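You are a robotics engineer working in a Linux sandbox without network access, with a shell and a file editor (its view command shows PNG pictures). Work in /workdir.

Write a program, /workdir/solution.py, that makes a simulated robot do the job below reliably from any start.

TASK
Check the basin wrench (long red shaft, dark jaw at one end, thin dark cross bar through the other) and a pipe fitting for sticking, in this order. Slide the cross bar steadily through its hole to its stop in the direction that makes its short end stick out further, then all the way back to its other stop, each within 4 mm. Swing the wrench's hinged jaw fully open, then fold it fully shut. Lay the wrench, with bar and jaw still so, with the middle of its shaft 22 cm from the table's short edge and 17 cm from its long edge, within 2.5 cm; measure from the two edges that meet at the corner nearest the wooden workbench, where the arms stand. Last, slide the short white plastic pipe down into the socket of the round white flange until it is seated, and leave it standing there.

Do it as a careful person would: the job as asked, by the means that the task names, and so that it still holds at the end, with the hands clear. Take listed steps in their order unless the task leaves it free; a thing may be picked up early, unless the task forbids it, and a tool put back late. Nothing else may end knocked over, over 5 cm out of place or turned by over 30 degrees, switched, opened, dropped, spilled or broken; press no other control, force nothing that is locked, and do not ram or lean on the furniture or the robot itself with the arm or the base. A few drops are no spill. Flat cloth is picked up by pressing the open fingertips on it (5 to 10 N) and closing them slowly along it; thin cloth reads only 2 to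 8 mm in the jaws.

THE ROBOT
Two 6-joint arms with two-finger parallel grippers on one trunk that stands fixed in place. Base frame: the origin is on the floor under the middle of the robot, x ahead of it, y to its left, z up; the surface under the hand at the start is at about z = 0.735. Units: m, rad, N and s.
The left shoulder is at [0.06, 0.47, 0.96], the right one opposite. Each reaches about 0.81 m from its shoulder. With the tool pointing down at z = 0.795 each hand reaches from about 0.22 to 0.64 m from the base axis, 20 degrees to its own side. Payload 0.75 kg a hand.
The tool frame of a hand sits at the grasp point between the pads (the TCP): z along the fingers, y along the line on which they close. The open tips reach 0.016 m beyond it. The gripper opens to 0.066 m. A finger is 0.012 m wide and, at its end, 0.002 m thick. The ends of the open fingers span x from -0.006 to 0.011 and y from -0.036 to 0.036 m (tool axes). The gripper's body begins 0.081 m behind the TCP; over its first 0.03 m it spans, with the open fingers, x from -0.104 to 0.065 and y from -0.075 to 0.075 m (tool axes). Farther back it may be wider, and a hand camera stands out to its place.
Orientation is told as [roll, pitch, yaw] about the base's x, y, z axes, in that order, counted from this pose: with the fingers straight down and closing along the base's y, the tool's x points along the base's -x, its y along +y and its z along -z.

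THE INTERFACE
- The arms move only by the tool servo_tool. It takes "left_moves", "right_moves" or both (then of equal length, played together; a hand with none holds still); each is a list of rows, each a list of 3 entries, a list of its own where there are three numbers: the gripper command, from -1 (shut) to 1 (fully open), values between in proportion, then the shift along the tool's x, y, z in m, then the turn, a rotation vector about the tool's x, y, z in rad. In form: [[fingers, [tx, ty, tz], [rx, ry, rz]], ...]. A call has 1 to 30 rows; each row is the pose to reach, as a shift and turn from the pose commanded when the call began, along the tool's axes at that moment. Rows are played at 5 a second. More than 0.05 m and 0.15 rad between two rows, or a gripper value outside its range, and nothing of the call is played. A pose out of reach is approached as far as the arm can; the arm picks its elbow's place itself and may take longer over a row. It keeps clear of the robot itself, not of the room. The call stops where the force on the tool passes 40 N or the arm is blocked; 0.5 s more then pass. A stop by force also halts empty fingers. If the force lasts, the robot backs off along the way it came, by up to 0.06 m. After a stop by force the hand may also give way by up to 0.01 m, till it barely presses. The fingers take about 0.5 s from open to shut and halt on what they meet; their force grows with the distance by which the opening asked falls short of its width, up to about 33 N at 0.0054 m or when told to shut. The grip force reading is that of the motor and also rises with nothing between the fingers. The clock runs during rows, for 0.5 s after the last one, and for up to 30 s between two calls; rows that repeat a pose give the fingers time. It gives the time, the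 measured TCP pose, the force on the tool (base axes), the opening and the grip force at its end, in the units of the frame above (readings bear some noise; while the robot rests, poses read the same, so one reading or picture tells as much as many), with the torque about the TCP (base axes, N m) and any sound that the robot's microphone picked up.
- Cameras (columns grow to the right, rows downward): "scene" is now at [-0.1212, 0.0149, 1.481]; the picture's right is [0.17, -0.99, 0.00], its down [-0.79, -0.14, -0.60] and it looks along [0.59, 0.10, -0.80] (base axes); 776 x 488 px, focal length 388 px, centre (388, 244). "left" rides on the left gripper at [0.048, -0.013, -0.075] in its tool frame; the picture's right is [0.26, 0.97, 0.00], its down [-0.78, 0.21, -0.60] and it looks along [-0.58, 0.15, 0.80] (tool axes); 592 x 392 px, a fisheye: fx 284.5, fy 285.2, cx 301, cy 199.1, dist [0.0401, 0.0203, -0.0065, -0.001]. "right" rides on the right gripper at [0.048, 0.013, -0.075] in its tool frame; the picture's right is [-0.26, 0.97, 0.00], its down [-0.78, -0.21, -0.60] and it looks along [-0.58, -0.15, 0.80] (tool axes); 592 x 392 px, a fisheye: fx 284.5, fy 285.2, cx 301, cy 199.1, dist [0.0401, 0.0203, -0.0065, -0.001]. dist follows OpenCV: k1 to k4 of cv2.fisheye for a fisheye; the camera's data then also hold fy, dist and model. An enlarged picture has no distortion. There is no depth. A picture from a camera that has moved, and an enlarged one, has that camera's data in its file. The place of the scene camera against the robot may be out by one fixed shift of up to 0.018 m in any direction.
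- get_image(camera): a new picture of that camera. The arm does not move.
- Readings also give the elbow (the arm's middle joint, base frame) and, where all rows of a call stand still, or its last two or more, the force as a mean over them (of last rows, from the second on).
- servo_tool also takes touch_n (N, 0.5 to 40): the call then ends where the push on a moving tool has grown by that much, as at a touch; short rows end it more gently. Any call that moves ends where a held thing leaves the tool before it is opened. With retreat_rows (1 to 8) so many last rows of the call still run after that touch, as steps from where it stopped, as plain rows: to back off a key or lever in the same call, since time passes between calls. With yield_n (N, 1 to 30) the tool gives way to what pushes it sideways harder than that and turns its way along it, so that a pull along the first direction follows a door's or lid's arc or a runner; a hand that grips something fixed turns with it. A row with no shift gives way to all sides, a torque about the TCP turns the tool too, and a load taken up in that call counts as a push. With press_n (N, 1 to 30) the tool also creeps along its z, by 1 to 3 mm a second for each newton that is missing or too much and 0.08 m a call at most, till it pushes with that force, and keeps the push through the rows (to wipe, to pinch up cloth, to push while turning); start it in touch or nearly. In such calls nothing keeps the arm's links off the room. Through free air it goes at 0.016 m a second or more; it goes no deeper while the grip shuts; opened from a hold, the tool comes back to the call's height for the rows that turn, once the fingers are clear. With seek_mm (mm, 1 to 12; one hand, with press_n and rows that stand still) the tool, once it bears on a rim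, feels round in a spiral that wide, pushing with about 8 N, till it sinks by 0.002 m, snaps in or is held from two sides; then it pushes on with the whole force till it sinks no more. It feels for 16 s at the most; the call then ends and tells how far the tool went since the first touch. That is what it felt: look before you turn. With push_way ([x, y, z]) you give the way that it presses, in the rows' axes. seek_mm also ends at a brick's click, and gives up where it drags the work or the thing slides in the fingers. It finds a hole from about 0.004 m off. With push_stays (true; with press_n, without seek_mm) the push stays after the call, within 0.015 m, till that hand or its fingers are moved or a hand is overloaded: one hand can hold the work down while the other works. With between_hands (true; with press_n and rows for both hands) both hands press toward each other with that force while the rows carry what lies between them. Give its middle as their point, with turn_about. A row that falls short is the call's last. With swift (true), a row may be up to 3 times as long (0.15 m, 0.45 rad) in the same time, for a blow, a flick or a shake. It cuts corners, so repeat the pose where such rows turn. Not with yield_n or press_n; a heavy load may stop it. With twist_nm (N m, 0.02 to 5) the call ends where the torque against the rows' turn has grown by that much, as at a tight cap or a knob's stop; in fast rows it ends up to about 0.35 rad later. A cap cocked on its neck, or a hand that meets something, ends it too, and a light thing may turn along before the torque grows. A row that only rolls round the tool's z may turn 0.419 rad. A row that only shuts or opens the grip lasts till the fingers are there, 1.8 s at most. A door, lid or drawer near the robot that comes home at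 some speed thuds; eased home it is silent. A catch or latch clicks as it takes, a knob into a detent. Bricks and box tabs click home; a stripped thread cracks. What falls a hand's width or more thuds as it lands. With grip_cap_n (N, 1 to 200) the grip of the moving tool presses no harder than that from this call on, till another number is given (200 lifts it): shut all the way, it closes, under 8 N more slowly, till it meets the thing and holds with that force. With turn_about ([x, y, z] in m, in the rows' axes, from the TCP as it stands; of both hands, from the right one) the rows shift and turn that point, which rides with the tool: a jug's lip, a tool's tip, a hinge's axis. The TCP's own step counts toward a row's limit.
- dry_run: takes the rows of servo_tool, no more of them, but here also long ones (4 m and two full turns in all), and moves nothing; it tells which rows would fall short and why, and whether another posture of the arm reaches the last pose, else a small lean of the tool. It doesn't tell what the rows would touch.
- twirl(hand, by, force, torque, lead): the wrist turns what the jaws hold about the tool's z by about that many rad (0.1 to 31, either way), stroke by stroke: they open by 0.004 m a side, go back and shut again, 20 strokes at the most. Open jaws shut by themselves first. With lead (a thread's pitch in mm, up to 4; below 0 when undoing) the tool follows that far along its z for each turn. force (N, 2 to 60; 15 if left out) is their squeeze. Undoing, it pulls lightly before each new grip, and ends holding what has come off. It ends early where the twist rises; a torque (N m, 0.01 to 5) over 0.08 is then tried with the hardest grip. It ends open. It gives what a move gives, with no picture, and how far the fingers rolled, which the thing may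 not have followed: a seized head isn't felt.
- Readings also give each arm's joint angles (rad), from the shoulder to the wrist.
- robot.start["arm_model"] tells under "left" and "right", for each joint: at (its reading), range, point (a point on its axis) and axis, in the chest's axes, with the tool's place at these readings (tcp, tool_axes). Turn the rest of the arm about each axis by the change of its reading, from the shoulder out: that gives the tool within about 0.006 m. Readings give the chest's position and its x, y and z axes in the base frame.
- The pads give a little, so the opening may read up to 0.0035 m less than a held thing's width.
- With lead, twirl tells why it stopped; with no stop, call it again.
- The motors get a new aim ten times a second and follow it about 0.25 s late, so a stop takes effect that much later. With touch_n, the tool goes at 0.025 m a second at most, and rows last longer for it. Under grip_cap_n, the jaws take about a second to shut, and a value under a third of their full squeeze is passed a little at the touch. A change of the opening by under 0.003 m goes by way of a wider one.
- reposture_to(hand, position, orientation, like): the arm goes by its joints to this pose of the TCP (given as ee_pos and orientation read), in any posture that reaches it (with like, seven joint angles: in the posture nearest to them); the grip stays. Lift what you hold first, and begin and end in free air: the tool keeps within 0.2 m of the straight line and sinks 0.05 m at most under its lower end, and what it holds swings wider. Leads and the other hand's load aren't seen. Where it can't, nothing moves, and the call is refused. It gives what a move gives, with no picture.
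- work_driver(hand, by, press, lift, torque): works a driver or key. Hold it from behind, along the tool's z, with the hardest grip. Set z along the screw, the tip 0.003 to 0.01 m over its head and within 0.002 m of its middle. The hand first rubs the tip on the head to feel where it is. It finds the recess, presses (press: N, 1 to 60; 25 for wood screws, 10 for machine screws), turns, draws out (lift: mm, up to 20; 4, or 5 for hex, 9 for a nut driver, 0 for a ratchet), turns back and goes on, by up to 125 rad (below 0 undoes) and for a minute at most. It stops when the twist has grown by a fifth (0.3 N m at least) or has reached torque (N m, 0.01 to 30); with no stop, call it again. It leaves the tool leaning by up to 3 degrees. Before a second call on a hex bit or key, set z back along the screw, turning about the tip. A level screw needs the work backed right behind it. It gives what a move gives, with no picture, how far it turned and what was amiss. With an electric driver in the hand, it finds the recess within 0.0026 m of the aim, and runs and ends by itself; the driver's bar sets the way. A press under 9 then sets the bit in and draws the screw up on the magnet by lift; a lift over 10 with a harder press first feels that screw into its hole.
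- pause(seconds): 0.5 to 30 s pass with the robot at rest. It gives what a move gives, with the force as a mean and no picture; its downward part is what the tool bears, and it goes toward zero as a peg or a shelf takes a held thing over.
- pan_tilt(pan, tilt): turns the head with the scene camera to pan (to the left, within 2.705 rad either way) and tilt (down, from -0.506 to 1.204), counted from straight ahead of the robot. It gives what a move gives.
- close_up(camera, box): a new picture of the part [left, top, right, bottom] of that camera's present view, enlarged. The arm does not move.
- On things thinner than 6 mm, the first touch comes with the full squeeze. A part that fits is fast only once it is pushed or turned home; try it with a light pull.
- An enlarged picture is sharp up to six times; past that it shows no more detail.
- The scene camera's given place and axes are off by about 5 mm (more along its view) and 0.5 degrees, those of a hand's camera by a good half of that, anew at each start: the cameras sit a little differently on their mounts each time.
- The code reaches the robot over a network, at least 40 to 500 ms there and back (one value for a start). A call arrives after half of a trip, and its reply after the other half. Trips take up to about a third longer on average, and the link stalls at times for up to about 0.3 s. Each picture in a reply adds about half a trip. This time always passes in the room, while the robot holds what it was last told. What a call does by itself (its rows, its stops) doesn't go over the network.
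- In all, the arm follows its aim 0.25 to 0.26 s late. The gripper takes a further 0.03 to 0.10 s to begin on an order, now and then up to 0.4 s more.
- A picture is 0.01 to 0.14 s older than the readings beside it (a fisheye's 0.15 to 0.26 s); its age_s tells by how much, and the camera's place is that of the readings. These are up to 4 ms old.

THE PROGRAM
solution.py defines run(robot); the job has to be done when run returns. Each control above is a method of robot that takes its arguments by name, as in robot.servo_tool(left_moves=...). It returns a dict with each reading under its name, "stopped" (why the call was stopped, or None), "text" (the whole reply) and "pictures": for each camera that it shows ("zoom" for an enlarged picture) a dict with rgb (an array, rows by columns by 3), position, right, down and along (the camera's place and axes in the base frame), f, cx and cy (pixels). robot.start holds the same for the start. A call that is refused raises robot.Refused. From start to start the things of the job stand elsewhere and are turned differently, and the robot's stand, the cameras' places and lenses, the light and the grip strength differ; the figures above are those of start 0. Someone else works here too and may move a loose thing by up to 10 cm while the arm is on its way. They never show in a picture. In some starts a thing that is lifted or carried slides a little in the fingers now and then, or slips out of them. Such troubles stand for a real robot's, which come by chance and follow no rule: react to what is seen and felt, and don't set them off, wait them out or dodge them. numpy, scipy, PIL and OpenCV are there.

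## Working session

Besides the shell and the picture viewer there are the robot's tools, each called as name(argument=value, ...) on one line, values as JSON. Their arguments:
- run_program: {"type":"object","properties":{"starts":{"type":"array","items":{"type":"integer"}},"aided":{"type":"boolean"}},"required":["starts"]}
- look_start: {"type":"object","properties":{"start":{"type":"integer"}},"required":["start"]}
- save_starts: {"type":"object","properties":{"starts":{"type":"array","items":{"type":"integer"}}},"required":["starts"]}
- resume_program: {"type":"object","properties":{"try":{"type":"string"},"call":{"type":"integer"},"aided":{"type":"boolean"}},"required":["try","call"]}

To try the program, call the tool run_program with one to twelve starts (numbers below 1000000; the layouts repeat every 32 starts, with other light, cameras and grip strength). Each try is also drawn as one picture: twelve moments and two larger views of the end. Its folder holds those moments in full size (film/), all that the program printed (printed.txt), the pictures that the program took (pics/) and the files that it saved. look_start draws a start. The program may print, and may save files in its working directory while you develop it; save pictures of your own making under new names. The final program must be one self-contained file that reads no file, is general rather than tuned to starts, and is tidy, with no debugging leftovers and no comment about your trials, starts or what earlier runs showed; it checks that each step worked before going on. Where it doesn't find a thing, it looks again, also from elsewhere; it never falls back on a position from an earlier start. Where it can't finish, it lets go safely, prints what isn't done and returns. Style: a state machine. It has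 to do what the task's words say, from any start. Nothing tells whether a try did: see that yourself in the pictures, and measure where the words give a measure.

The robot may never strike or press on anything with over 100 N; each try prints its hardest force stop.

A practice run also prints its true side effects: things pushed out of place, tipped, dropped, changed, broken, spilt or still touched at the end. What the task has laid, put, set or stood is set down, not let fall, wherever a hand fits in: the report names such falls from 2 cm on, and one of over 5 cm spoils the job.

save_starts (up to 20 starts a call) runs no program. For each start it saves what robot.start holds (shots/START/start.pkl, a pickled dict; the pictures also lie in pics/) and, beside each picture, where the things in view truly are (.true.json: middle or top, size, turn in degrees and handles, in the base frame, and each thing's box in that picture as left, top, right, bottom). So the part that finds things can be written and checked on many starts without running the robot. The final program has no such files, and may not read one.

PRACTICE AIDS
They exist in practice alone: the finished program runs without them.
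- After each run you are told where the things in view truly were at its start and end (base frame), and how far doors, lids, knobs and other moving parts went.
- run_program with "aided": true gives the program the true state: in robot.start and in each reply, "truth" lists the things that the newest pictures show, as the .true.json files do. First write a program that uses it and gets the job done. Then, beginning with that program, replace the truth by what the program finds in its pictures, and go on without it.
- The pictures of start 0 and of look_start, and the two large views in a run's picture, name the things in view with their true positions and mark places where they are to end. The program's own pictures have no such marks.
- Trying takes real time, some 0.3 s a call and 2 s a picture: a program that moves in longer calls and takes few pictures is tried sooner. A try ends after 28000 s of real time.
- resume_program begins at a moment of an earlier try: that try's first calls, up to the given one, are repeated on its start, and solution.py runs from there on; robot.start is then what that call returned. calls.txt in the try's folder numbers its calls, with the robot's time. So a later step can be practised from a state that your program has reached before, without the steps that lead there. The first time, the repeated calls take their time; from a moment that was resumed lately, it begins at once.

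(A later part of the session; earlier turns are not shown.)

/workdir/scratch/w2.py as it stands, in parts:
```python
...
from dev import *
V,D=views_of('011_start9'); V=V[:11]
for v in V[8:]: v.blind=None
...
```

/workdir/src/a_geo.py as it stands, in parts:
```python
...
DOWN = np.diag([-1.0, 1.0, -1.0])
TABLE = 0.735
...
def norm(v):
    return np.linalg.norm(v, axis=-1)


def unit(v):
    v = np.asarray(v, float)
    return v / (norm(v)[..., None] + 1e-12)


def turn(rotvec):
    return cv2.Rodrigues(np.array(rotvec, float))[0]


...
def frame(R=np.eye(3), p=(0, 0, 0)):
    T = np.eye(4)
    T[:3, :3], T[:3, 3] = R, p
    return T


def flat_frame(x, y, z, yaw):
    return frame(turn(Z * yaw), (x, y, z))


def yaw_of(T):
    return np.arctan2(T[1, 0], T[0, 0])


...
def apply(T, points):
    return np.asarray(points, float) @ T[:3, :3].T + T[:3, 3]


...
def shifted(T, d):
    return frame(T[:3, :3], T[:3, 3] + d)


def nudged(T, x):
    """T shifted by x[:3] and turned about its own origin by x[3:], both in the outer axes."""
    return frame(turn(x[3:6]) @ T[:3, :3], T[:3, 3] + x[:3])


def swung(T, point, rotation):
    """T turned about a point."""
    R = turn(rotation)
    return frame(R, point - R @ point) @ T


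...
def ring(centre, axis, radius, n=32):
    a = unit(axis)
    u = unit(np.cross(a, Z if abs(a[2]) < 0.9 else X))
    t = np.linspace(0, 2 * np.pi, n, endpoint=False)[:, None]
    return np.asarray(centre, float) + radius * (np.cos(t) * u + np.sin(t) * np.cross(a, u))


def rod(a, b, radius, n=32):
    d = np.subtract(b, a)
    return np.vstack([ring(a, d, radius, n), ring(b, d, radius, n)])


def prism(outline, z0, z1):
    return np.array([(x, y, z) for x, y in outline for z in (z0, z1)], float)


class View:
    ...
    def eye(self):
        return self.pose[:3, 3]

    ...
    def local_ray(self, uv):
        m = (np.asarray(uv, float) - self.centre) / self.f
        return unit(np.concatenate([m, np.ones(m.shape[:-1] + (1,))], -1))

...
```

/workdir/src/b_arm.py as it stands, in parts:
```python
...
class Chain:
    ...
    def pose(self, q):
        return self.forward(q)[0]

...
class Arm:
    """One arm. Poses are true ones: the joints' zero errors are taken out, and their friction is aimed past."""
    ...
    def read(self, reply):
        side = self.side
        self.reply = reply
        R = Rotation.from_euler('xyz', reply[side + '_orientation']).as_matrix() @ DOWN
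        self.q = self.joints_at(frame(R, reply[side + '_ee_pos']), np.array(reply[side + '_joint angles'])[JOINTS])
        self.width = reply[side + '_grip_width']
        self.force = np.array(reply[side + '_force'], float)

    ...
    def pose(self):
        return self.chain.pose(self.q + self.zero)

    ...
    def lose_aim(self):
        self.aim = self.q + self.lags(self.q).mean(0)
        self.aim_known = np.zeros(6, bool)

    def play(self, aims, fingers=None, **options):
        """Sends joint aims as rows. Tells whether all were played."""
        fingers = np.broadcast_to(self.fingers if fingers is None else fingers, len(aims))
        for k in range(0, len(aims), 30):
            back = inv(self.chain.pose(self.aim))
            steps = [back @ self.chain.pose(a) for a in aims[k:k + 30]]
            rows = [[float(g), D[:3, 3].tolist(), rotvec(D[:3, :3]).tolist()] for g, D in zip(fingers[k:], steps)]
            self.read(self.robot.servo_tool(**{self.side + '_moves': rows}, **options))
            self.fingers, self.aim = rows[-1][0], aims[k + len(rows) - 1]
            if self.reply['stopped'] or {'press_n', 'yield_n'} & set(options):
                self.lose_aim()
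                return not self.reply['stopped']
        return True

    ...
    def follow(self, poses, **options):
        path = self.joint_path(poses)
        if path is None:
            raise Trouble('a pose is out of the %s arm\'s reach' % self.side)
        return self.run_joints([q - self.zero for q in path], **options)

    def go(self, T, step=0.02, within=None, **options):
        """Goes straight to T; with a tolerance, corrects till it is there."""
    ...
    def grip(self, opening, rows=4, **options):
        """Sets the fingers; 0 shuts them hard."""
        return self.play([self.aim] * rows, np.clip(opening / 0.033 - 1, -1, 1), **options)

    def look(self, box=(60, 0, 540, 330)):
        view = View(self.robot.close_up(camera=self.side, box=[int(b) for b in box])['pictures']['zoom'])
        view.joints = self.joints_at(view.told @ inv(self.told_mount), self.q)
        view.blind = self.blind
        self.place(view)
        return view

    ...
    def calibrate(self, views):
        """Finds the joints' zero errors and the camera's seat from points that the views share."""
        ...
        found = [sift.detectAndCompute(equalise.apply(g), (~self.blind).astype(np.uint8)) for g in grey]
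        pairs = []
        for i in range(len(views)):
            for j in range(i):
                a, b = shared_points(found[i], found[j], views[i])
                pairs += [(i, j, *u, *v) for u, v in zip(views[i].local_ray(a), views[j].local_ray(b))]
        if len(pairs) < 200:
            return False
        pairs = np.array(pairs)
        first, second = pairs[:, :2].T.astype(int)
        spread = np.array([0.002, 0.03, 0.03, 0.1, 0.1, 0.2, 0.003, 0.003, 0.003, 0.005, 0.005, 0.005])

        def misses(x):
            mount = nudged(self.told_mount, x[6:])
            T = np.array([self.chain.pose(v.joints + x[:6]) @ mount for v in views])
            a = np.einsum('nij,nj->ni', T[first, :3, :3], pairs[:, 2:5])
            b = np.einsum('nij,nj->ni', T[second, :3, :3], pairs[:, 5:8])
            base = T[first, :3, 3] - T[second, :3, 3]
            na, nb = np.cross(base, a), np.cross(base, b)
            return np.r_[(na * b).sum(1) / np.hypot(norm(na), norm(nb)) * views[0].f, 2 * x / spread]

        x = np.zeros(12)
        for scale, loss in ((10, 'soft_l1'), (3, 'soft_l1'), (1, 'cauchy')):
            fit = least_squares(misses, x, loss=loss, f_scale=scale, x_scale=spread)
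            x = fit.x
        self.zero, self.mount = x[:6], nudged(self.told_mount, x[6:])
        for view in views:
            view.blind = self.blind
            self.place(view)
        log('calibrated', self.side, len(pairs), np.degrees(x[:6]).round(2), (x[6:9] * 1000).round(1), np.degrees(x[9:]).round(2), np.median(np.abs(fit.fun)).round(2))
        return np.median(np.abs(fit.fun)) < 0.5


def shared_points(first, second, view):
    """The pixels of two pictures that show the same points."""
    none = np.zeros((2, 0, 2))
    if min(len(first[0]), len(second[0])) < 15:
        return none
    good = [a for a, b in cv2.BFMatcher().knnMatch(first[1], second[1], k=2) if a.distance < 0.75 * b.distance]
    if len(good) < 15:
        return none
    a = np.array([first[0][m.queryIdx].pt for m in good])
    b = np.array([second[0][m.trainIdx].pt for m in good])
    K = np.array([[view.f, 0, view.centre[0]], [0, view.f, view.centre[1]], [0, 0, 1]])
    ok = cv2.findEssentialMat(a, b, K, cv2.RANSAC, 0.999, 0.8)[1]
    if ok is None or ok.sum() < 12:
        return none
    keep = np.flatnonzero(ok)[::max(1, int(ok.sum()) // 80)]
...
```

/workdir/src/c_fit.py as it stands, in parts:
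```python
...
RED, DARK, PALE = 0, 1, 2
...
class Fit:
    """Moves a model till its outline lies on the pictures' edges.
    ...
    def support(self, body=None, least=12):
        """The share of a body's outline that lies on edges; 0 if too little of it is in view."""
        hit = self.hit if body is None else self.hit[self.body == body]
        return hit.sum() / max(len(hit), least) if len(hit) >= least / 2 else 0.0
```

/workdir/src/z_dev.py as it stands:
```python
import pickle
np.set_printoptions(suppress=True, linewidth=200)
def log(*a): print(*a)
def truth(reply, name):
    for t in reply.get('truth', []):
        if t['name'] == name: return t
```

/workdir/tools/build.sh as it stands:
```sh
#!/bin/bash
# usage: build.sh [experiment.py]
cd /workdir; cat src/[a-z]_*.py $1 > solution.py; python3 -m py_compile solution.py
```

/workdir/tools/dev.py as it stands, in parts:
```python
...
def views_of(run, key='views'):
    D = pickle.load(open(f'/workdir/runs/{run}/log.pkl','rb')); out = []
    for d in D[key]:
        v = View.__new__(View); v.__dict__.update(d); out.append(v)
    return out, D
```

View /workdir/scratch/a.png

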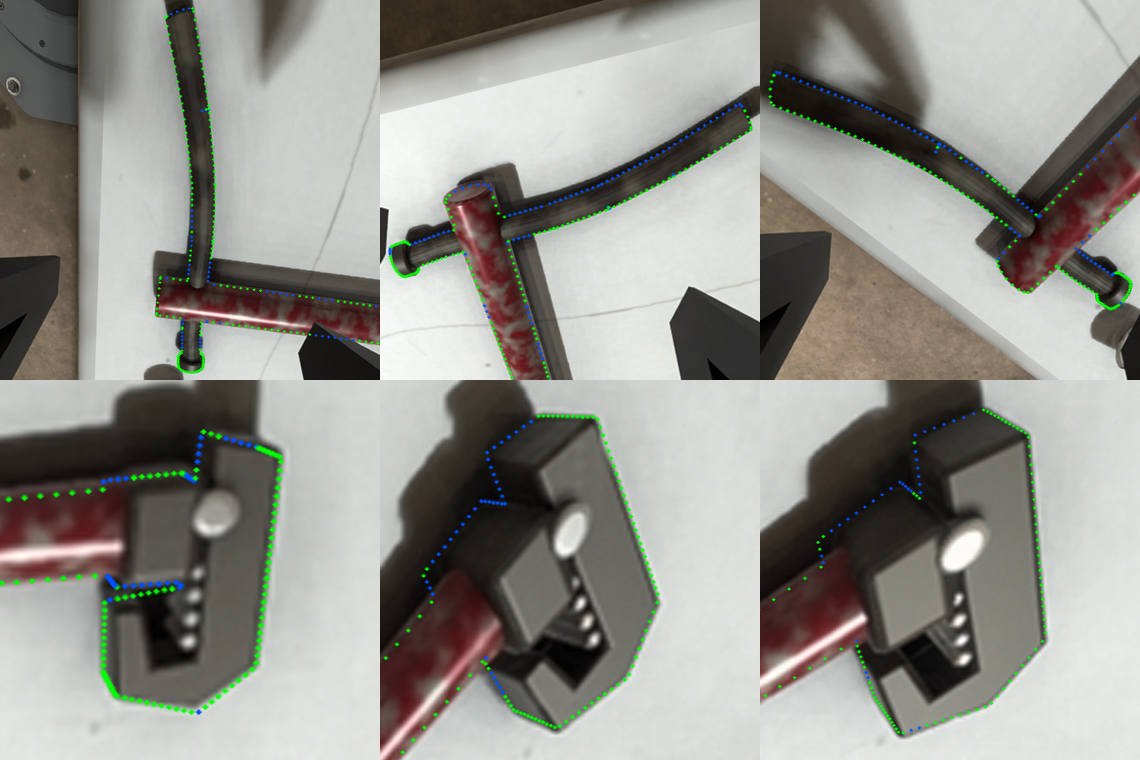

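```bash
cd /workdir; cat > src/d_things.py <<'E'
# ---------------------------------------------------------------- the things

# The wrench's frame: origin in the shaft's middle, x toward the jaw, y toward the bar's long end.
SHAFT_RADIUS = 0.0088
BAR_TRAVEL = 0.030
BAR_LINE = np.array([[-0.1210, -0.0224], [-0.1231, -0.007], [-0.1238, 0.016], [-0.1248, 0.034],
                     [-0.1277, 0.054], [-0.1341, 0.076], [-0.1432, 0.0996]])
JAW_TRAVEL = np.radians(60)
JAW_PIVOT = np.array([0.1408, 0.0039, 0.001])


def wrench_bodies():
    line = np.c_[BAR_LINE, np.full(len(BAR_LINE), -0.001)]
    shaft = [(rod([-0.14, 0, -0.001], [0.126, 0, 0.001], SHAFT_RADIUS), RED, 0.003, True),
             (prism([(0.125, -0.0082), (0.1396, -0.0082), (0.1396, 0.0082), (0.125, 0.0082)], -0.01, 0.012), DARK, 0.0015, True)]
    bar = [(rod(a, b, 0.0043, 16), DARK, 0.002, True) for a, b in zip(line, line[1:])]
    bar.append((rod(line[0], line[0] + 0.0047 * unit(line[0] - line[1]), 0.0063, 24), DARK, 0.001, True))
    back = [(0.0008, 0.0122), (0.0109, 0.0082), (0.0121, -0.0307), (0.0026, -0.0399), (0.0002, -0.029)]
    hook = [(0.0026, -0.0399), (-0.0131, -0.0352), (-0.0142, -0.0196), (0.0002, -0.018)]
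    jaw = [(prism(part, -0.0087, 0.0087), DARK, 0.0015, True) for part in (back, hook)]
    return [shaft, bar, jaw]


WRENCH = wrench_bodies()


def wrench_poses(x):
    """The poses of shaft, bar and jaw for x, y, z, yaw, the bar's slide and the jaw's angle."""
    T = flat_frame(*x[:4])
    return [T, T @ frame(p=-Y * x[4]), T @ frame(turn(Z * x[5]), JAW_PIVOT)]


E
cat >> src/z_dev.py <<'E'
class Spy:
    def __init__(s, robot): s.r = robot; s.start = robot.start; s.Refused = robot.Refused; s.n = 0; s.last = robot.start; s.f = open('trace.txt', 'w')
    def __getattr__(s, name):
        def call(**kw):
            r = getattr(s.r, name)(**kw); s.n += 1; s.last = r
            side = 'left' if 'left_moves' in kw or kw.get('hand') == 'left' else 'right'
            opts = {k: v for k, v in kw.items() if not k.endswith('_moves')}
            extra = [l for l in r['text'].split('\n') if not l.startswith(('t:', 'left_', 'right_', 'chest', 'head', 'left joints', 'right joints'))]
            s.f.write(f"{s.n} {name} {opts} t={r.get('t')} " + (f"{side} p={r[side+'_ee_pos']} o={r[side+'_orientation']} F={r[side+'_force']} T={r[side+'_ft_torque']} w={r[side+'_grip_width']} g={r[side+'_grasp_force']} " if 'left_ee_pos' in r else '') + ' | '.join(extra)[:400] + '\n'); s.f.flush()
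            return r
        return call
def state(reply):
    w, b, j = (truth(reply, n) for n in ('basin wrench', 'wrench cross bar', 'wrench jaw'))
    return f"W {w and (w['centre'], w['yaw'], w['tilt'])} bar {b and b['now']} jaw {j and j['now']}"
E
cat > scratch/common.py <<'E'
def tool(p, yaw, pitch=0.0, roll=0.0):
    return frame(turn(Z*yaw) @ turn(Y*pitch) @ turn(X*roll) @ DOWN, p)
def aimed(arm, target, dist, yaw, pitch=0.0, roll=0.0):
    T = tool((0,0,0), yaw, pitch, roll); C = T @ arm.mount
    d = C[:3,:3] @ unit([0, -0.35, 1])
    return shifted(T, np.asarray(target) - d*dist - C[:3,3])
def azimuth(arm, p): return np.arctan2(*(np.asarray(p) - arm.chain.points[1])[1::-1])
def calib(arm, target):
    az = azimuth(arm, target); views = []
    for yaw, pitch, roll, dist in ((0,0,0,.24),(0.9,-0.3,0,.24),(1.2,-0.2,-0.35,.26),(0.3,-0.5,0.3,.22),(-0.3,0.0,-0.3,.28),(-1.0,-0.2,0.3,.24),(-0.8,-0.4,0,.22),(0,-0.6,0,.26)):
        T = aimed(arm, target, dist, az+yaw, pitch, roll)
        try: arm.go(T, 0.04)
        except Trouble as e: print('skip', yaw); continue
        views.append(arm.look())
    arm.calibrate(views)
    return views
def park(a): a.go(tool((0.3, np.sign(a.chain.points[1][1])*0.55, 1.05), 0), 0.04)
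def near_yaw(arm, p, yaw):
    az = azimuth(arm, p); return az + (yaw - az + np.pi/2) % np.pi - np.pi/2
def fit_truth(robot, views):
    w, b, j = (truth(robot.last, n) for n in ('basin wrench', 'wrench cross bar', 'wrench jaw'))
    best = None
    for d in (-0.008, 0, 0.008):
        a = np.radians(w['yaw']); x = [w['centre'][0]+d*np.cos(a), w['centre'][1]+d*np.sin(a), 0.746, a, b['now'] if b else 0.008, np.radians(j['now']) if j else 0]
        f = Fit(views, WRENCH, wrench_poses, x, [.01,.01,.004,.03,.003,.05], (0.012,0.008,0.004,0.002))
        if best is None or f.support() > best.support(): best = f
    print('fit', best.x[:3].round(4), np.degrees(best.x[3]).round(1), best.x[4].round(4), np.degrees(best.x[5]).round(1), [round(float(best.support(b)),2) for b in range(3)], state(robot.last))
    return best.x
def survey(robot, arm):
    for _ in range(3):
        w = truth(robot.last,'basin wrench'); W = flat_frame(*w['centre'], np.radians(w['yaw'])); V = []
        for p, dy in ((-0.06, 0.4), (0.06, -0.4)):
            arm.go(aimed(arm, apply(W,(p,0,0)), 0.165, near_yaw(arm, W[:3,3], yaw_of(W)+np.pi/2)+dy, -0.1), 0.04); V.append(arm.look())
        if norm(np.subtract(truth(robot.last,'basin wrench')['centre'], w['centre'])) < 0.003: break
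    return fit_truth(robot, V)
def say(robot, arm, tag):
    print(tag, arm.pose[:3,3].round(4), 'F', arm.force, 'w', arm.width, arm.reply['stopped'] or '', state(robot.last))
E
cat > scratch/e6.py <<'E'
def run(robot):
    robot = Spy(robot)
    L, R = Arm(robot,'left'), Arm(robot,'right')
    w = truth(robot.start,'basin wrench')
    arm, other = (L,R) if w['centre'][1] > -0.05 else (R,L)
    park(other); calib(arm, w['centre'])
    x = survey(robot, arm); W, B, J = wrench_poses(x)
    p = apply(B, (-0.1277, 0.056, 0)); p[2] = x[2] - 0.010 + 0.016 + 0.002
    T = tool(p - 0*W[:3,1], near_yaw(arm, p, x[3] + np.pi/2 + 0.2))
    arm.grip(0.03); arm.go(shifted(T, Z*0.04), 0.03, 0.002); arm.look(); say(robot, arm, 'above'); arm.go(T, 0.008, 0.001); say(robot, arm, 'down')
    arm.grip(0); arm.look(); say(robot, arm, 'gripped'); print('CALL', robot.n)
    for d in (0.01, 0.02, 0.03, 0.02, 0.01, 0, -0.01, -0.018):
        arm.go(shifted(T, -W[:3,1]*d), 0.002, free=False); say(robot, arm, f'slide {d}')
    arm.look(); arm.grip(0.03); arm.go(shifted(arm.pose, Z*0.06)); arm.grip(0.066)
    x = survey(robot, arm); W, B, J = wrench_poses(x)
    p = apply(J, (-0.001, -0.028, 0)); p[2] = x[2] - 0.010 + 0.016 + 0.004
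    T = tool(p, near_yaw(arm, p, x[3] + np.pi/2 + 0.5) - 0.5)
    arm.grip(0.045); arm.go(shifted(T, Z*0.04), 0.03, 0.002); arm.look(); arm.go(T, 0.008, 0.001); say(robot, arm, 'down')
    arm.grip(0); arm.look(); say(robot, arm, 'gripped'); print('CALL', robot.n); a0 = 0
    for a in (20, 40, 65, 40, 20, -5):
        arm.follow([swung(T, J[:3,3], Z*np.radians(b)) for b in np.linspace(a0, a, 8)[1:]], free=False); a0 = a; say(robot, arm, f'swing {a}')
    arm.look(); arm.grip(0.045); arm.go(shifted(arm.pose, Z*0.06)); arm.grip(0.066); survey(robot, arm)
    print((arm.lag_fix*1000).round(1))
E
tools/build.sh "scratch/common.py scratch/e6.py"
```

```text
(no output)
```

run_program(starts=[14], aided=true)

```text
start 14: the program ran to its end; ended at 114 s after 70 calls; force stops 1, the hardest at 40 N; side effects: none; picture: runs/012_start14/film.png
truly, at the start (base frame, m): wrench cross bar middle [0.267, 0.042, 0.744], slid to 0.008 (shut 0.0, open 0.03); wrench jaw middle [0.486, 0.209, 0.746], turned to 0.2 degrees (shut 0.0, open 60.0); basin wrench middle [0.378, 0.114, 0.745], turned 46.0 degrees; white pipe stub middle [0.325, -0.073, 0.746], turned 134.0 degrees; socket flange middle [0.449, 0.015, 0.751], turned 45.0 degrees; bagged supply tube middle [0.379, 0.251, 0.745], turned 43.0 degrees; brad box middle [0.604, 0.318, 0.746], turned 108.0 degrees; solder spool middle [0.681, 0.29, 0.756], turned 5.0 degrees; large roller wheel middle [0.537, 0.104, 0.747], turned to 0.7 degrees (shut 0.0, open 360.0); torpedo level middle [0.683, 0.199, 0.747], turned 136.0 degrees; rubber eraser block middle [0.552, -0.177, 0.747], turned 35.0 degrees
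truly, at the end (base frame, m): wrench cross bar middle [0.244, 0.06, 0.744], slid to 0.0089 (shut 0.0, open 0.03); wrench jaw middle [0.483, 0.196, 0.746], turned to -0.0 degrees (shut 0.0, open 60.0); basin wrench middle [0.363, 0.116, 0.745], turned 39.0 degrees; white pipe stub middle [0.325, -0.073, 0.746], turned 134.0 degrees; socket flange middle [0.449, 0.015, 0.751], turned 45.0 degrees; bagged supply tube middle [0.379, 0.251, 0.745], turned 43.0 degrees; large roller wheel middle [0.537, 0.104, 0.747], turned to 0.7 degrees (shut 0.0, open 360.0); spline roller middle [0.625, 0.1, 0.747], turned -3.0 degrees; brad box middle [0.604, 0.318, 0.746], turned 108.0 degrees; midget wrench pouch middle [0.622, 0.021, 0.738], turned 44.0 degrees; torpedo level middle [0.683, 0.199, 0.747], turned 136.0 degrees; large screwdriver middle [0.639, 0.158, 0.748], turned 153.0 degrees; solder spool middle [0.681, 0.29, 0.756], turned 5.0 degrees; small roller wheel middle [0.713, 0.095, 0.747], turned to 0.4 degrees (shut 0.0, open 360.0); amber screwdriver middle [0.638, -0.074, 0.751], turned -134.0 degrees; flux brush middle [0.581, -0.119, 0.741], turned 48.0 degrees
truly, parts that move: wrench cross bar slides from 0 (shut) to 30 (open) mm: 8 at the start, 8 to 30 on the way, 8.9 at the end; wrench jaw turns from 0 (shut) to 60 (open) degrees: 0.2 at the start, -0 to 60 on the way, -0 at the end; large roller wheel turns from 0 (shut) to 360 (open) degrees: 0.7 at the start, 0.7 to 0.7 on the way, 0.7 at the end; small roller wheel turns from 0 (shut) to 360 (open) degrees: 0.4 at the start, 0.4 to 0.4 on the way, 0.4 at the end
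t hand): the force on the tool passed its limit at 40 N (the readings are from after the stop); the commanded pose is now the measured one W ([0.378, 0.114, 0.745], 46.0, 0) bar 0.008 jaw 0.2
gripped [0.2493 0.0503 0.7644] F [-2.3  5.2  0.3] w 0.0093  W ([0.377, 0.113, 0.745], 46.0, 0) bar 0.0081 jaw 0.3
CALL 29
slide 0.01 [0.2553 0.0434 0.7641] F [-10.4  16.4  23.7] w 0.0092  W ([0.377, 0.112, 0.745], 46.0, 0) bar 0.0171 jaw 0.3
slide 0.02 [0.2629 0.0359 0.7646] F [-10.5  15.2  22.3] w 0.0092  W ([0.376, 0.112, 0.745], 46.0, 0) bar 0.0284 jaw 0.3
slide 0.03 [0.2666 0.0295 0.7645] F [-10.5  19.7  23.3] w 0.0093  W ([0.378, 0.108, 0.745], 47.0, 0) bar 0.03 jaw 0.3
slide 0.02 [0.2675 0.0302 0.7649] F [  6.1 -15.   -2.5] w 0.0093  W ([0.38, 0.106, 0.745], 46.0, 0) bar 0.03 jaw 0.3
slide 0.01 [0.2588 0.0362 0.7646] F [ 10.  -14.6  -3.1] w 0.0089  W ([0.376, 0.106, 0.745], 44.0, 0) bar 0.0262 jaw 0.3
slide 0 [0.2504 0.0473 0.7642] F [ 4.2 -9.6 -4.9] w 0.0089  W ([0.375, 0.109, 0.745], 43.0, 0) bar 0.0183 jaw 0.3
slide -0.01 [0.2439 0.0497 0.7641] F [  8.8 -13.2  -4.3] w 0.009  W ([0.372, 0.108, 0.745], 43.0, 0) bar 0.0127 jaw 0.3
slide -0.018 [0.24   0.0553 0.7639] F [  6.7 -12.8  -4.4] w 0.0089  W ([0.371, 0.109, 0.745], 42.0, 0) bar 0.009 jaw 0.3
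fit [0.3674 0.1036 0.7489] 42.1 0.007 -0.6 [0.52, 0.5, 0.32] W ([0.371, 0.109, 0.745], 42.0, 0) bar 0.0089 jaw 0.3
down [0.4904 0.1766 0.7654] F [ 6.5 -4.8 20.4] w 0.0449  W ([0.371, 0.109, 0.745], 42.0, 0) bar 0.0089 jaw 0.3
gripped [0.4907 0.1783 0.7653] F [ 2.8 -2.5 20.8] w 0.0262  W ([0.369, 0.108, 0.745], 42.0, 0) bar 0.0089 jaw 0.5
CALL 56
swing 20 [0.4943 0.1761 0.7655] F [-13.6   3.9  19.7] w 0.0269  W ([0.363, 0.099, 0.745], 41.0, 0) bar 0.0089 jaw 20.0
swing 40 [0.4948 0.1901 0.7655] F [ 14.5 -13.1   0.5] w 0.0264  W ([0.361, 0.1, 0.745], 42.0, 0) bar 0.0089 jaw 40.2
swing 65 [0.4938 0.2022 0.7654] F [ 5.5 -8.5  1.3] w 0.0265  W ([0.367, 0.092, 0.745], 46.0, 0) bar 0.0089 jaw 60.0
swing 40 [0.5034 0.1995 0.7653] F [-15.7  14.8  24.6] w 0.0264  W ([0.377, 0.103, 0.745], 46.0, 0) bar 0.0089 jaw 37.0
swing 20 [0.5069 0.1959 0.7656] F [-6.1 15.7 21.8] w 0.0263  W ([0.384, 0.109, 0.745], 46.0, 0) bar 0.0089 jaw 18.8
swing -5 [0.4885 0.1792 0.7658] F [10.5 -4.2  0.2] w 0.0263  W ([0.363, 0.116, 0.745], 39.0, 0) bar 0.0089 jaw -0.0
fit [0.3588 0.1112 0.7498] 38.3 0.0066 -1.1 [0.57, 0.62, 0.39] W ([0.363, 0.116, 0.745], 39.0, 0) bar 0.0089 jaw -0.0
[[-1.3  3.6 11.5  3.2  1.1  3.8]
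 [ 3.2  9.4  6.4  1.4 -6.9 13.5]]
```

```bash
cd /workdir; head -5 runs/012_start14/printed.txt; sed -n '22,45p' runs/012_start14/trace.txt | cut -c1-330; ls runs/012_start14/pics | grep png | tr '\n' ' '
```

```text
calibrated left 593 [ 0.   -1.64  0.17 -0.19  2.12 -2.11] [ 1.4 -0.7 -0.4] [-0.02  0.13  0.  ] 0.22
fit [0.3738 0.1082 0.749 ] 46.6 0.0056 -1.4 [0.53, 0.53, 0.3] W ([0.378, 0.114, 0.745], 46.0, 0) bar 0.008 jaw 0.2
above [0.2481 0.0503 0.7956] F [-4.6 14.4  3.1] w 0.0301  W ([0.378, 0.114, 0.745], 46.0, 0) bar 0.008 jaw 0.2
down [0.2495 0.0509 0.7643] F [0.2 2.3 3.5] w 0.0309 stopped in row 2 (left hand): the force on the tool passed its limit at 40 N (the readings are from after the stop); the commanded pose is now the measured one W ([0.378, 0.114, 0.745], 46.0, 0) bar 0.008 jaw 0.2
gripped [0.2493 0.0503 0.7644] F [-2.3  5.2  0.3] w 0.0093  W ([0.377, 0.113, 0.745], 46.0, 0) bar 0.0081 jaw 0.3
22 servo_tool {} t=42.8 left p=[0.4227, 0.1588, 0.8162] o=[-0.004, -0.11, -1.115] F=[-5.7, 3.6, 3.6] T=[0.19, 0.23, 0.0] w=0.0301 g=0.0 
23 servo_tool {} t=45.0 left p=[0.2491, 0.0467, 0.7832] o=[-0.007, -0.007, -0.517] F=[-4.6, 14.4, 3.1] T=[-0.26, -0.19, -0.12] w=0.0301 g=0.0 
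24 close_up {'camera': 'left', 'box': [60, 0, 540, 330]} t=None 0.80 times; it has an f, cx and cy of its own
25 servo_tool {} t=46.9 left p=[0.2497, 0.0476, 0.7517] o=[-0.009, -0.011, -0.522] F=[-2.7, 2.8, 18.6] T=[0.29, 0.34, -0.17] w=0.0293 g=0.1 
26 servo_tool {} t=47.9 left p=[0.2497, 0.0471, 0.7516] o=[-0.008, -0.009, -0.525] F=[-11.6, 20.4, 25.4] T=[-0.01, 0.2, -0.21] w=0.0284 g=0.0 
27 servo_tool {} t=49.0 left p=[0.2502, 0.0481, 0.7518] o=[-0.004, -0.007, -0.527] F=[0.2, 2.3, 3.5] T=[-0.36, 0.02, -0.02] w=0.0309 g=0.1 stops so far: 1, the hardest at 40 N | stopped in row 2 (left hand): the force on the tool passed its limit at 40 N (the readings are from after the stop); the commanded pose is now the measu
28 servo_tool {} t=50.6 left p=[0.25, 0.0475, 0.7519] o=[-0.008, -0.007, -0.511] F=[-2.3, 5.2, 0.3] T=[-0.28, -0.18, 0.16] w=0.0093 g=26.5 stops so far: 1, the hardest at 40 N
29 close_up {'camera': 'left', 'box': [60, 0, 540, 330]} t=None 0.80 times; it has an f, cx and cy of its own
30 servo_tool {} t=52.9 left p=[0.256, 0.0407, 0.7514] o=[-0.01, -0.007, -0.506] F=[-10.4, 16.4, 23.7] T=[0.11, -0.02, 0.24] w=0.0092 g=26.1 stops so far: 1, the hardest at 40 N
31 servo_tool {} t=55.1 left p=[0.2636, 0.0332, 0.7516] o=[-0.005, -0.009, -0.511] F=[-10.5, 15.2, 22.3] T=[-0.14, 0.14, 0.39] w=0.0092 g=25.2 stops so far: 1, the hardest at 40 N
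32 servo_tool {} t=57.3 left p=[0.2674, 0.0268, 0.7513] o=[-0.019, 0.005, -0.487] F=[-10.5, 19.7, 23.3] T=[0.08, -0.27, 0.24] w=0.0093 g=26.4 stops so far: 1, the hardest at 40 N
33 servo_tool {} t=59.3 left p=[0.2682, 0.0275, 0.752] o=[-0.024, -0.04, -0.51] F=[6.1, -15.0, -2.5] T=[0.29, 0.41, 0.46] w=0.0093 g=25.6 stops so far: 1, the hardest at 40 N
34 servo_tool {} t=62.1 left p=[0.2597, 0.0335, 0.752] o=[-0.045, -0.031, -0.503] F=[10.0, -14.6, -3.1] T=[0.47, 0.1, -0.06] w=0.0089 g=25.6 stops so far: 1, the hardest at 40 N
35 servo_tool {} t=65.0 left p=[0.2511, 0.0445, 0.7517] o=[-0.009, -0.023, -0.527] F=[4.2, -9.6, -4.9] T=[-0.42, 0.01, 0.09] w=0.0089 g=26.2 stops so far: 1, the hardest at 40 N
36 servo_tool {} t=67.4 left p=[0.2447, 0.047, 0.7519] o=[-0.04, -0.026, -0.508] F=[8.8, -13.2, -4.3] T=[0.47, 0.03, -0.17] w=0.009 g=26.0 stops so far: 1, the hardest at 40 N
37 servo_tool {} t=70.0 left p=[0.2407, 0.0525, 0.752] o=[-0.026, -0.044, -0.527] F=[6.7, -12.8, -4.4] T=[-0.07, 0.16, 0.05] w=0.0089 g=26.0 stops so far: 1, the hardest at 40 N
38 close_up {'camera': 'left', 'box': [60, 0, 540, 330]} t=None 0.80 times; it has an f, cx and cy of its own
39 servo_tool {} t=71.7 left p=[0.2407, 0.0529, 0.7521] o=[-0.025, -0.045, -0.529] F=[3.4, -7.3, -3.6] T=[-0.31, -0.04, 0.03] w=0.0301 g=0.0 stops so far: 1, the hardest at 40 N
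40 servo_tool {} t=73.3 left p=[0.2373, 0.051, 0.8131] o=[-0.038, -0.031, -0.518] F=[-0.7, 0.9, -8.1] T=[-0.26, -0.18, -0.04] w=0.0301 g=0.1 stops so far: 1, the hardest at 40 N
41 servo_tool {} t=74.8 left p=[0.2368, 0.0504, 0.8137] o=[-0.044, -0.03, -0.518] F=[0.7, -1.7, -6.6] T=[-0.12, -0.14, -0.03] w=0.066 g=0.1 stops so far: 1, the hardest at 40 N
42 servo_tool {} t=76.2 left p=[0.3305, 0.0704, 0.8061] o=[0.009, -0.125, -0.417] F=[-7.4, 10.4, 3.3] T=[0.27, 0.22, 0.08] w=0.066 g=0.1 stops so far: 1, the hardest at 40 N
43 close_up {'camera': 'left', 'box': [60, 0, 540, 330]} t=None 0.80 times; it has an f, cx and cy of its own
44 servo_tool {} t=79.1 left p=[0.4187, 0.1492, 0.8125] o=[-0.007, -0.11, -1.196] F=[-12.2, 9.0, 2.2] T=[-0.12, -0.29, -0.01] w=0.066 g=0.0 stops so far: 1, the hardest at 40 N
45 close_up {'camera': 'left', 'box': [60, 0, 540, 330]} t=None 0.80 times; it has an f, cx and cy of its own
000_left.png 000_right.png 000_scene.png 004_zoom.png 006_zoom.png 008_zoom.png 011_zoom.png 014_zoom.png 016_zoom.png 018_zoom.png 021_zoom.png 024_zoom.png 026_zoom.png 030_zoom.png 036_zoom.png 047_zoom.png 054_zoom.png 056_zoom.png 060_zoom.png 069_zoom.png 078_zoom.png 084_zoom.png 087_zoom.png 
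```

```bash
cd /workdir; cat > scratch/p1.py <<'E'
import sys; sys.path.insert(0,'tools')
from dev import *
import matplotlib; matplotlib.use('Agg'); import matplotlib.pyplot as plt
fig,ax=plt.subplots(2,2,figsize=(12,8))
for k,run in enumerate(('011_start9','011_start5')):
    V,D=views_of(run); V=V[:8]
    sift, eq = cv2.SIFT_create(1500, contrastThreshold=0.008), cv2.createCLAHE(3, (6, 6))
    F=[sift.detectAndCompute(eq.apply(cv2.cvtColor(v.rgb,cv2.COLOR_RGB2GRAY)), (~v.blind).astype(np.uint8)) for v in V]
    P=[]
    for i in range(8):
        for j in range(i):
            a,b=shared_points(F[i],F[j],V[i]); 
            a=V[i].local_ray(a)@V[i].pose[:3,:3].T; b=V[j].local_ray(b)@V[j].pose[:3,:3].T
            for u,w in zip(a,b):
                s=np.linalg.lstsq(np.c_[u,-w],V[j].eye-V[i].eye,rcond=None)[0]; P.append(V[i].eye+u*s[0])
    P=np.array(P); m=abs(P[:,2]-0.75)<0.04; print(len(P),m.sum(),[len(f[0]) for f in F])
    ax[k,0].hist(P[m,2],80); s=ax[k,1].scatter(P[m,0],P[m,1],c=P[m,2],vmin=0.73,vmax=0.76,cmap='jet',s=8); ax[k,1].set_aspect('equal')
plt.savefig('scratch/a.png',dpi=80)
E
python3 scratch/p1.py
```

```text
Traceback (most recent call last):
  File "/workdir/scratch/p1.py", line 3, in <module>
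    import matplotlib; matplotlib.use('Agg'); import matplotlib.pyplot as plt
    ^^^^^^^^^^^^^^^^^
ModuleNotFoundError: No module named 'matplotlib'
```

View /workdir/scratch/a.png

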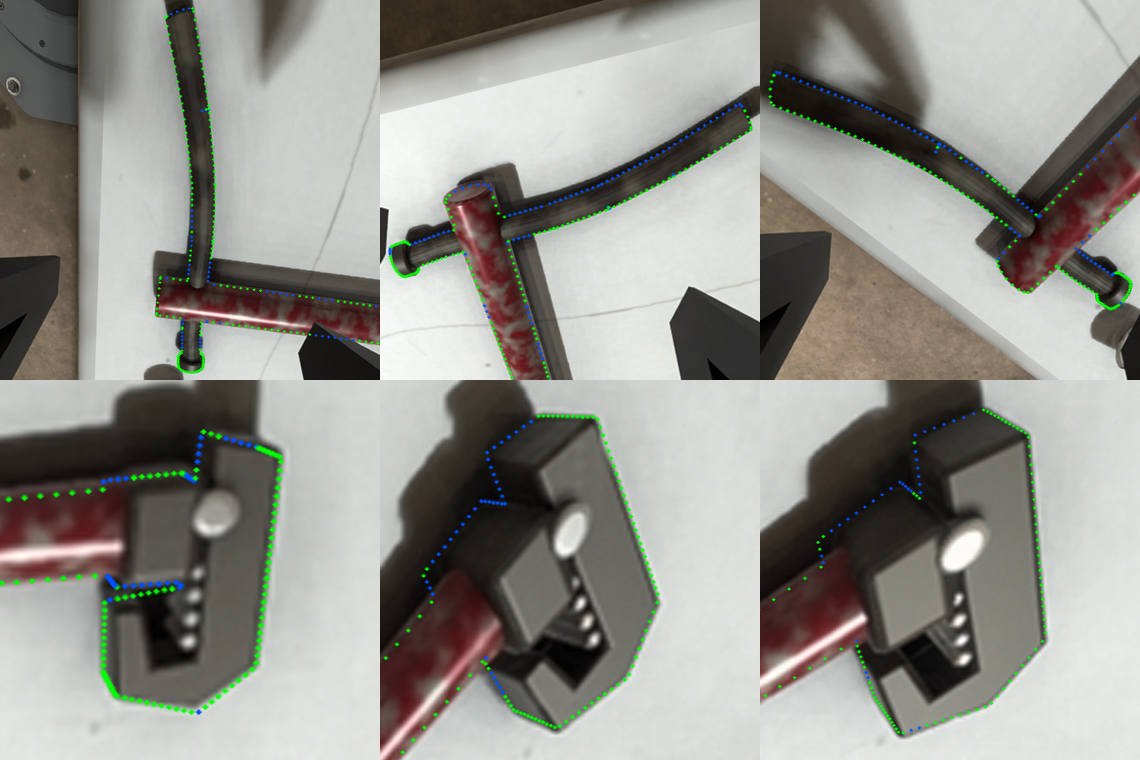

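```bash
cd /workdir; python3 - <<'E'
import re
s=open('scratch/p1.py').read()
s=s.replace("import matplotlib; matplotlib.use('Agg'); import matplotlib.pyplot as plt\nfig,ax=plt.subplots(2,2,figsize=(12,8))\n","")
s=s[:s.index("    ax[k,0]")]+"    print(np.histogram(P[m,2],np.arange(0.726,0.775,0.002))[0], (P[:,2]<0.7).sum())\n"
open('scratch/p1.py','w').write(s)
E
python3 scratch/p1.py
```

```text
489 327 [1272, 1273, 1271, 1263, 1228, 1239, 1239, 1268]
[ 0  0  0  5  5 33 44 15 12  9 12 12 13 27 43 41 20  5  4  1  3  3  5  3] 64
816 371 [1241, 1226, 1250, 1189, 1241, 1259, 1258, 1247]
[ 2  4  5 16 87 24 11 10  8  9 11 14 22 53 25 25  9  3  5  5  2  1  0  0] 278
```

```bash
cd /workdir; python3 - <<'E'
s=open('src/b_arm.py').read()
a=s.index("        pairs = np.array(pairs)"); b=s.index("        self.zero, self.mount = x[:6]")
new='''        pairs = np.array(pairs)
        first, second = pairs[:, :2].T.astype(int)
        spread = np.array([0.002, 0.01, 0.02, 0.1, 0.1, 0.2, 0.003, 0.003, 0.003, 0.005, 0.005, 0.005])

        def sight_lines(x):
            """For each shared point, in pixels: how far its two rays miss each other, and the table. Also its height."""
            mount = nudged(self.told_mount, x[6:])
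            T = np.array([self.chain.pose(v.joints + x[:6]) @ mount for v in views])
            a = np.einsum('nij,nj->ni', T[first, :3, :3], pairs[:, 2:5])
            b = np.einsum('nij,nj->ni', T[second, :3, :3], pairs[:, 5:8])
            base = T[second, :3, 3] - T[first, :3, 3]
            na, nb, nab = np.cross(base, a), np.cross(base, b), np.cross(a, b)
            far = (nb * nab).sum(1) / (norm(nab) ** 2 + 1e-9)
            height = T[first, 2, 3] + far * a[:, 2] - TABLE
            apart = (na * b).sum(1) / np.hypot(norm(na), norm(nb))
            return apart * views[0].f, height * norm(nab) / np.maximum(far, 0.05) * 0.7 * views[0].f, height

        def misses(x, on_table):
            apart, off_table, _ = sight_lines(x)
            return np.r_[apart, off_table[on_table], 2 * x / spread]

        def adjust(x, on_table, scale):
            return least_squares(misses, x, args=(on_table,), loss='soft_l1' if scale > 1 else 'cauchy',
                                 f_scale=scale, x_scale=spread)

        def table_votes(x):
            height = sight_lines(x)[2]
            return np.exp(-0.5 * (height / 0.0015) ** 2).sum() - 2 * ((height < -0.004) & (height > -0.04)).sum()

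        x = np.zeros(12)
        for scale in (10, 3, 1):
            x = adjust(x, [], scale).x
        # The shoulder's error hardly shows in the views, so it is chosen to put the lowest layer of points on the table.
        x = max((x + d * np.eye(12)[1] for d in np.arange(-0.04, 0.04, 0.001)), key=table_votes)
        for within in (0.003, 0.002, 0.0015):
            on_table = np.abs(sight_lines(x)[2]) < within
            fit = adjust(x, on_table, 1)
            x = fit.x
'''
s=s[:a]+new+s[b:]
s=s.replace("log('calibrated', self.side, len(pairs),","log('calibrated', self.side, len(pairs), on_table.sum(),")
s=s.replace('''            if self.reply['stopped'] or {'press_n', 'yield_n'} & set(options):
                self.lose_aim()
                return not self.reply['stopped']
''','''            if self.reply['stopped']:
                self.lose_aim()
                self.aim = self.q.copy()
                return False
            if 'press_n' in options:
                self.lose_aim()
                break
''')
open('src/b_arm.py','w').write(s)
E
cat >> src/d_things.py <<'E'
# The pipe's frame: origin in its middle, x along it. The flange's frame: origin under its middle.
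PIPE_LENGTH, PIPE_RADIUS = 0.110, 0.01065
PLATE_RADIUS, PLATE_TOP = 0.045, 0.006
BOSS_RADIUS, BOSS_TOP, BORE_RADIUS = 0.016, 0.032, 0.01125
PIPE = [[(rod(-X * PIPE_LENGTH / 2, X * PIPE_LENGTH / 2, PIPE_RADIUS), PALE, 0.002, True)]]
FLANGE = [[(ring(Z * PLATE_TOP, Z, PLATE_RADIUS, 48), PALE, 0.003, False)],
          [(rod(Z * PLATE_TOP, Z * BOSS_TOP, BOSS_RADIUS), PALE, 0.002, True),
           (ring(Z * BOSS_TOP, Z, BOSS_RADIUS), PALE, 0.002, False),
           (ring(Z * BOSS_TOP, Z, BORE_RADIUS), PALE, 0.001, False)]]


def pipe_poses(x):
    return [flat_frame(*x[:4])]


def flange_poses(x):
    return [frame(p=x[:3])] * 2


E
cat >> scratch/common.py <<'E'
def dump(**kw):
    for k,v in kw.items():
        if k.startswith('views'): kw[k] = [{**w.__dict__, 'features': None} for w in v]
    pickle.dump(kw, open('log.pkl','wb'))
def multi(views, bodies, poses, x, spread, r=0.008):
    fits = [Fit(views, bodies, poses, np.array(x)+np.r_[dx,dy,np.zeros(len(x)-2)], spread, (0.008,0.004,0.002,0.001)) for dx,dy in ((0,0),(r,0),(-r,0),(0,r),(0,-r))]
    return max(fits, key=lambda f: f.support())
E
cat > scratch/e7.py <<'E'
def run(robot):
    robot = Spy(robot)
    L, R = Arm(robot,'left'), Arm(robot,'right')
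    p, f = truth(robot.start,'white pipe stub'), truth(robot.start,'socket flange')
    arm, other = (R,L) if f['centre'][1] < 0.2 else (L,R)
    park(other); V = calib(arm, (np.array(p['centre'])+f['centre'])/2)
    for t in (p,f):
        az = azimuth(arm, t['centre'])
        for yaw, pitch, roll in ((0,-0.4,0),(0.7,-0.5,-0.3),(-0.7,-0.5,0.3)):
            try: arm.go(aimed(arm, t['centre'], 0.17, az+yaw, pitch, roll), 0.04); V.append(arm.look((130,0,450,200))); V[-1].blind=None
            except Trouble: print('skip')
    dump(views=V, truth=robot.last['truth'], truth0=robot.start['truth'])
E
tools/build.sh "scratch/common.py scratch/e7.py"
```

```text
(no output)
```

run_program(starts=[14,3], aided=true)

```text
start 14: the program ran to its end; ended at 44 s after 25 calls; force stops 0; side effects: none; picture: runs/013_start14/film.png
truly, at the start (base frame, m): wrench cross bar middle [0.267, 0.042, 0.744], slid to 0.008 (shut 0.0, open 0.03); wrench jaw middle [0.486, 0.209, 0.746], turned to 0.2 degrees (shut 0.0, open 60.0); basin wrench middle [0.378, 0.114, 0.745], turned 46.0 degrees; white pipe stub middle [0.325, -0.073, 0.746], turned 134.0 degrees; socket flange middle [0.449, 0.015, 0.751], turned 45.0 degrees; bagged supply tube middle [0.379, 0.251, 0.745], turned 43.0 degrees; brad box middle [0.604, 0.318, 0.746], turned 108.0 degrees; solder spool middle [0.681, 0.29, 0.756], turned 5.0 degrees; large roller wheel middle [0.537, 0.104, 0.747], turned to 0.7 degrees (shut 0.0, open 360.0); torpedo level middle [0.683, 0.199, 0.747], turned 136.0 degrees; rubber eraser block middle [0.552, -0.177, 0.747], turned 35.0 degrees
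truly, at the end (base frame, m): wrench cross bar middle [0.267, 0.042, 0.744], slid to 0.008 (shut 0.0, open 0.03); wrench jaw middle [0.486, 0.209, 0.746], turned to 0.2 degrees (shut 0.0, open 60.0); basin wrench middle [0.378, 0.114, 0.745], turned 46.0 degrees; white pipe stub middle [0.325, -0.073, 0.746], turned 134.0 degrees; socket flange middle [0.449, 0.015, 0.751], turned 45.0 degrees; large roller wheel middle [0.537, 0.104, 0.747], turned to 0.7 degrees (shut 0.0, open 360.0); midget wrench pouch middle [0.622, 0.021, 0.738], turned 44.0 degrees; rubber stopper middle [0.574, -0.202, 0.746], turned 45.0 degrees; steel coupler middle [0.604, -0.176, 0.744], turned 45.0 degrees; spline roller middle [0.625, 0.1, 0.747], turned -3.0 degrees; half-inch wrench middle [0.689, -0.041, 0.741], turned 45.0 degrees; thin wrench middle [0.695, -0.052, 0.745], turned 41.0 degrees; medium wrench middle [0.708, -0.058, 0.742], turned 45.0 degrees; bagged supply tube middle [0.379, 0.251, 0.745], turned 43.0 degrees; tote tray middle [0.732, -0.108, 0.763], turned 48.0 degrees; large screwdriver middle [0.639, 0.158, 0.748], turned 153.0 degrees
truly, parts that move: wrench cross bar slides from 0 (shut) to 30 (open) mm: 8 at the start, 8 to 8 on the way, 8 at the end; wrench jaw turns from 0 (shut) to 60 (open) degrees: 0.2 at the start, 0.2 to 0.2 on the way, 0.2 at the end; large roller wheel turns from 0 (shut) to 360 (open) degrees: 0.7 at the start, 0.7 to 0.7 on the way, 0.7 at the end
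calibrated right 686 8 [-0.   -0.06 -0.74  3.31  1.44  1.56] [ 3.6 -0.4 -5.3] [-0.04  0.09  0.01] 0.14
skip
skip

start 3: the program ran to its end; ended at 49 s after 25 calls; force stops 0; side effects: none; picture: runs/013_start3/film.png
truly, at the start (base frame, m): wrench cross bar middle [0.299, 0.085, 0.745], slid to 0.008 (shut 0.0, open 0.03); wrench jaw middle [0.518, 0.252, 0.746], turned to 0.2 degrees (shut 0.0, open 60.0); basin wrench middle [0.41, 0.157, 0.745], turned 46.0 degrees; white pipe stub middle [0.429, -0.155, 0.746], turned 11.0 degrees; socket flange middle [0.436, 0.045, 0.751], turned 44.0 degrees; bagged supply tube middle [0.379, 0.251, 0.745], turned 43.0 degrees; large roller wheel middle [0.536, 0.103, 0.747], turned to 0.8 degrees (shut 0.0, open 360.0); rubber eraser block middle [0.552, -0.177, 0.747], turned 35.0 degrees; brad box middle [0.604, 0.318, 0.746], turned 108.0 degrees; midget wrench pouch middle [0.622, 0.021, 0.738], turned 44.0 degrees; rubber stopper middle [0.574, -0.202, 0.746], turned 45.0 degrees; spline roller middle [0.625, 0.099, 0.747], turned -3.0 degrees; steel coupler middle [0.604, -0.176, 0.744], turned 45.0 degrees; solder spool middle [0.681, 0.29, 0.756], turned 5.0 degrees; large socket middle [0.637, -0.143, 0.748], turned 45.0 degrees; torpedo level middle [0.683, 0.199, 0.747], turned 136.0 degrees
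truly, at the end (base frame, m): wrench cross bar middle [0.299, 0.085, 0.745], slid to 0.008 (shut 0.0, open 0.03); wrench jaw middle [0.518, 0.252, 0.746], turned to 0.2 degrees (shut 0.0, open 60.0); basin wrench middle [0.41, 0.157, 0.745], turned 46.0 degrees; white pipe stub middle [0.429, -0.155, 0.746], turned 11.0 degrees; socket flange middle [0.436, 0.045, 0.751], turned 44.0 degrees; large roller wheel middle [0.536, 0.103, 0.747], turned to 0.8 degrees (shut 0.0, open 360.0); midget wrench pouch middle [0.622, 0.021, 0.738], turned 44.0 degrees; spline roller middle [0.625, 0.099, 0.747], turned -3.0 degrees; bagged supply tube middle [0.379, 0.251, 0.745], turned 43.0 degrees; large socket middle [0.637, -0.143, 0.748], turned 45.0 degrees; thin wrench middle [0.695, -0.052, 0.745], turned 41.0 degrees; large screwdriver middle [0.639, 0.158, 0.748], turned 153.0 degrees; medium wrench middle [0.708, -0.058, 0.742], turned 45.0 degrees; small roller wheel middle [0.713, 0.095, 0.747], turned to 0.1 degrees (shut 0.0, open 360.0); torpedo level middle [0.683, 0.199, 0.747], turned 136.0 degrees; tote tray middle [0.732, -0.108, 0.763], turned 48.0 degrees
truly, parts that move: wrench cross bar slides from 0 (shut) to 30 (open) mm: 8 at the start, 8 to 8 on the way, 8 at the end; wrench jaw turns from 0 (shut) to 60 (open) degrees: 0.2 at the start, 0.2 to 0.2 on the way, 0.2 at the end; large roller wheel turns from 0 (shut) to 360 (open) degrees: 0.8 at the start, 0.8 to 0.8 on the way, 0.8 at the end; small roller wheel turns from 0 (shut) to 360 (open) degrees: 0.1 at the start, 0.1 to 0.1 on the way, 0.1 at the end
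calibrated right 901 37 [-0.   -0.08 -0.23  0.86  0.21  0.49] [1.3 1.8 0.2] [-0.04 -0.18 -0.  ] 0.12
skip
skip
```

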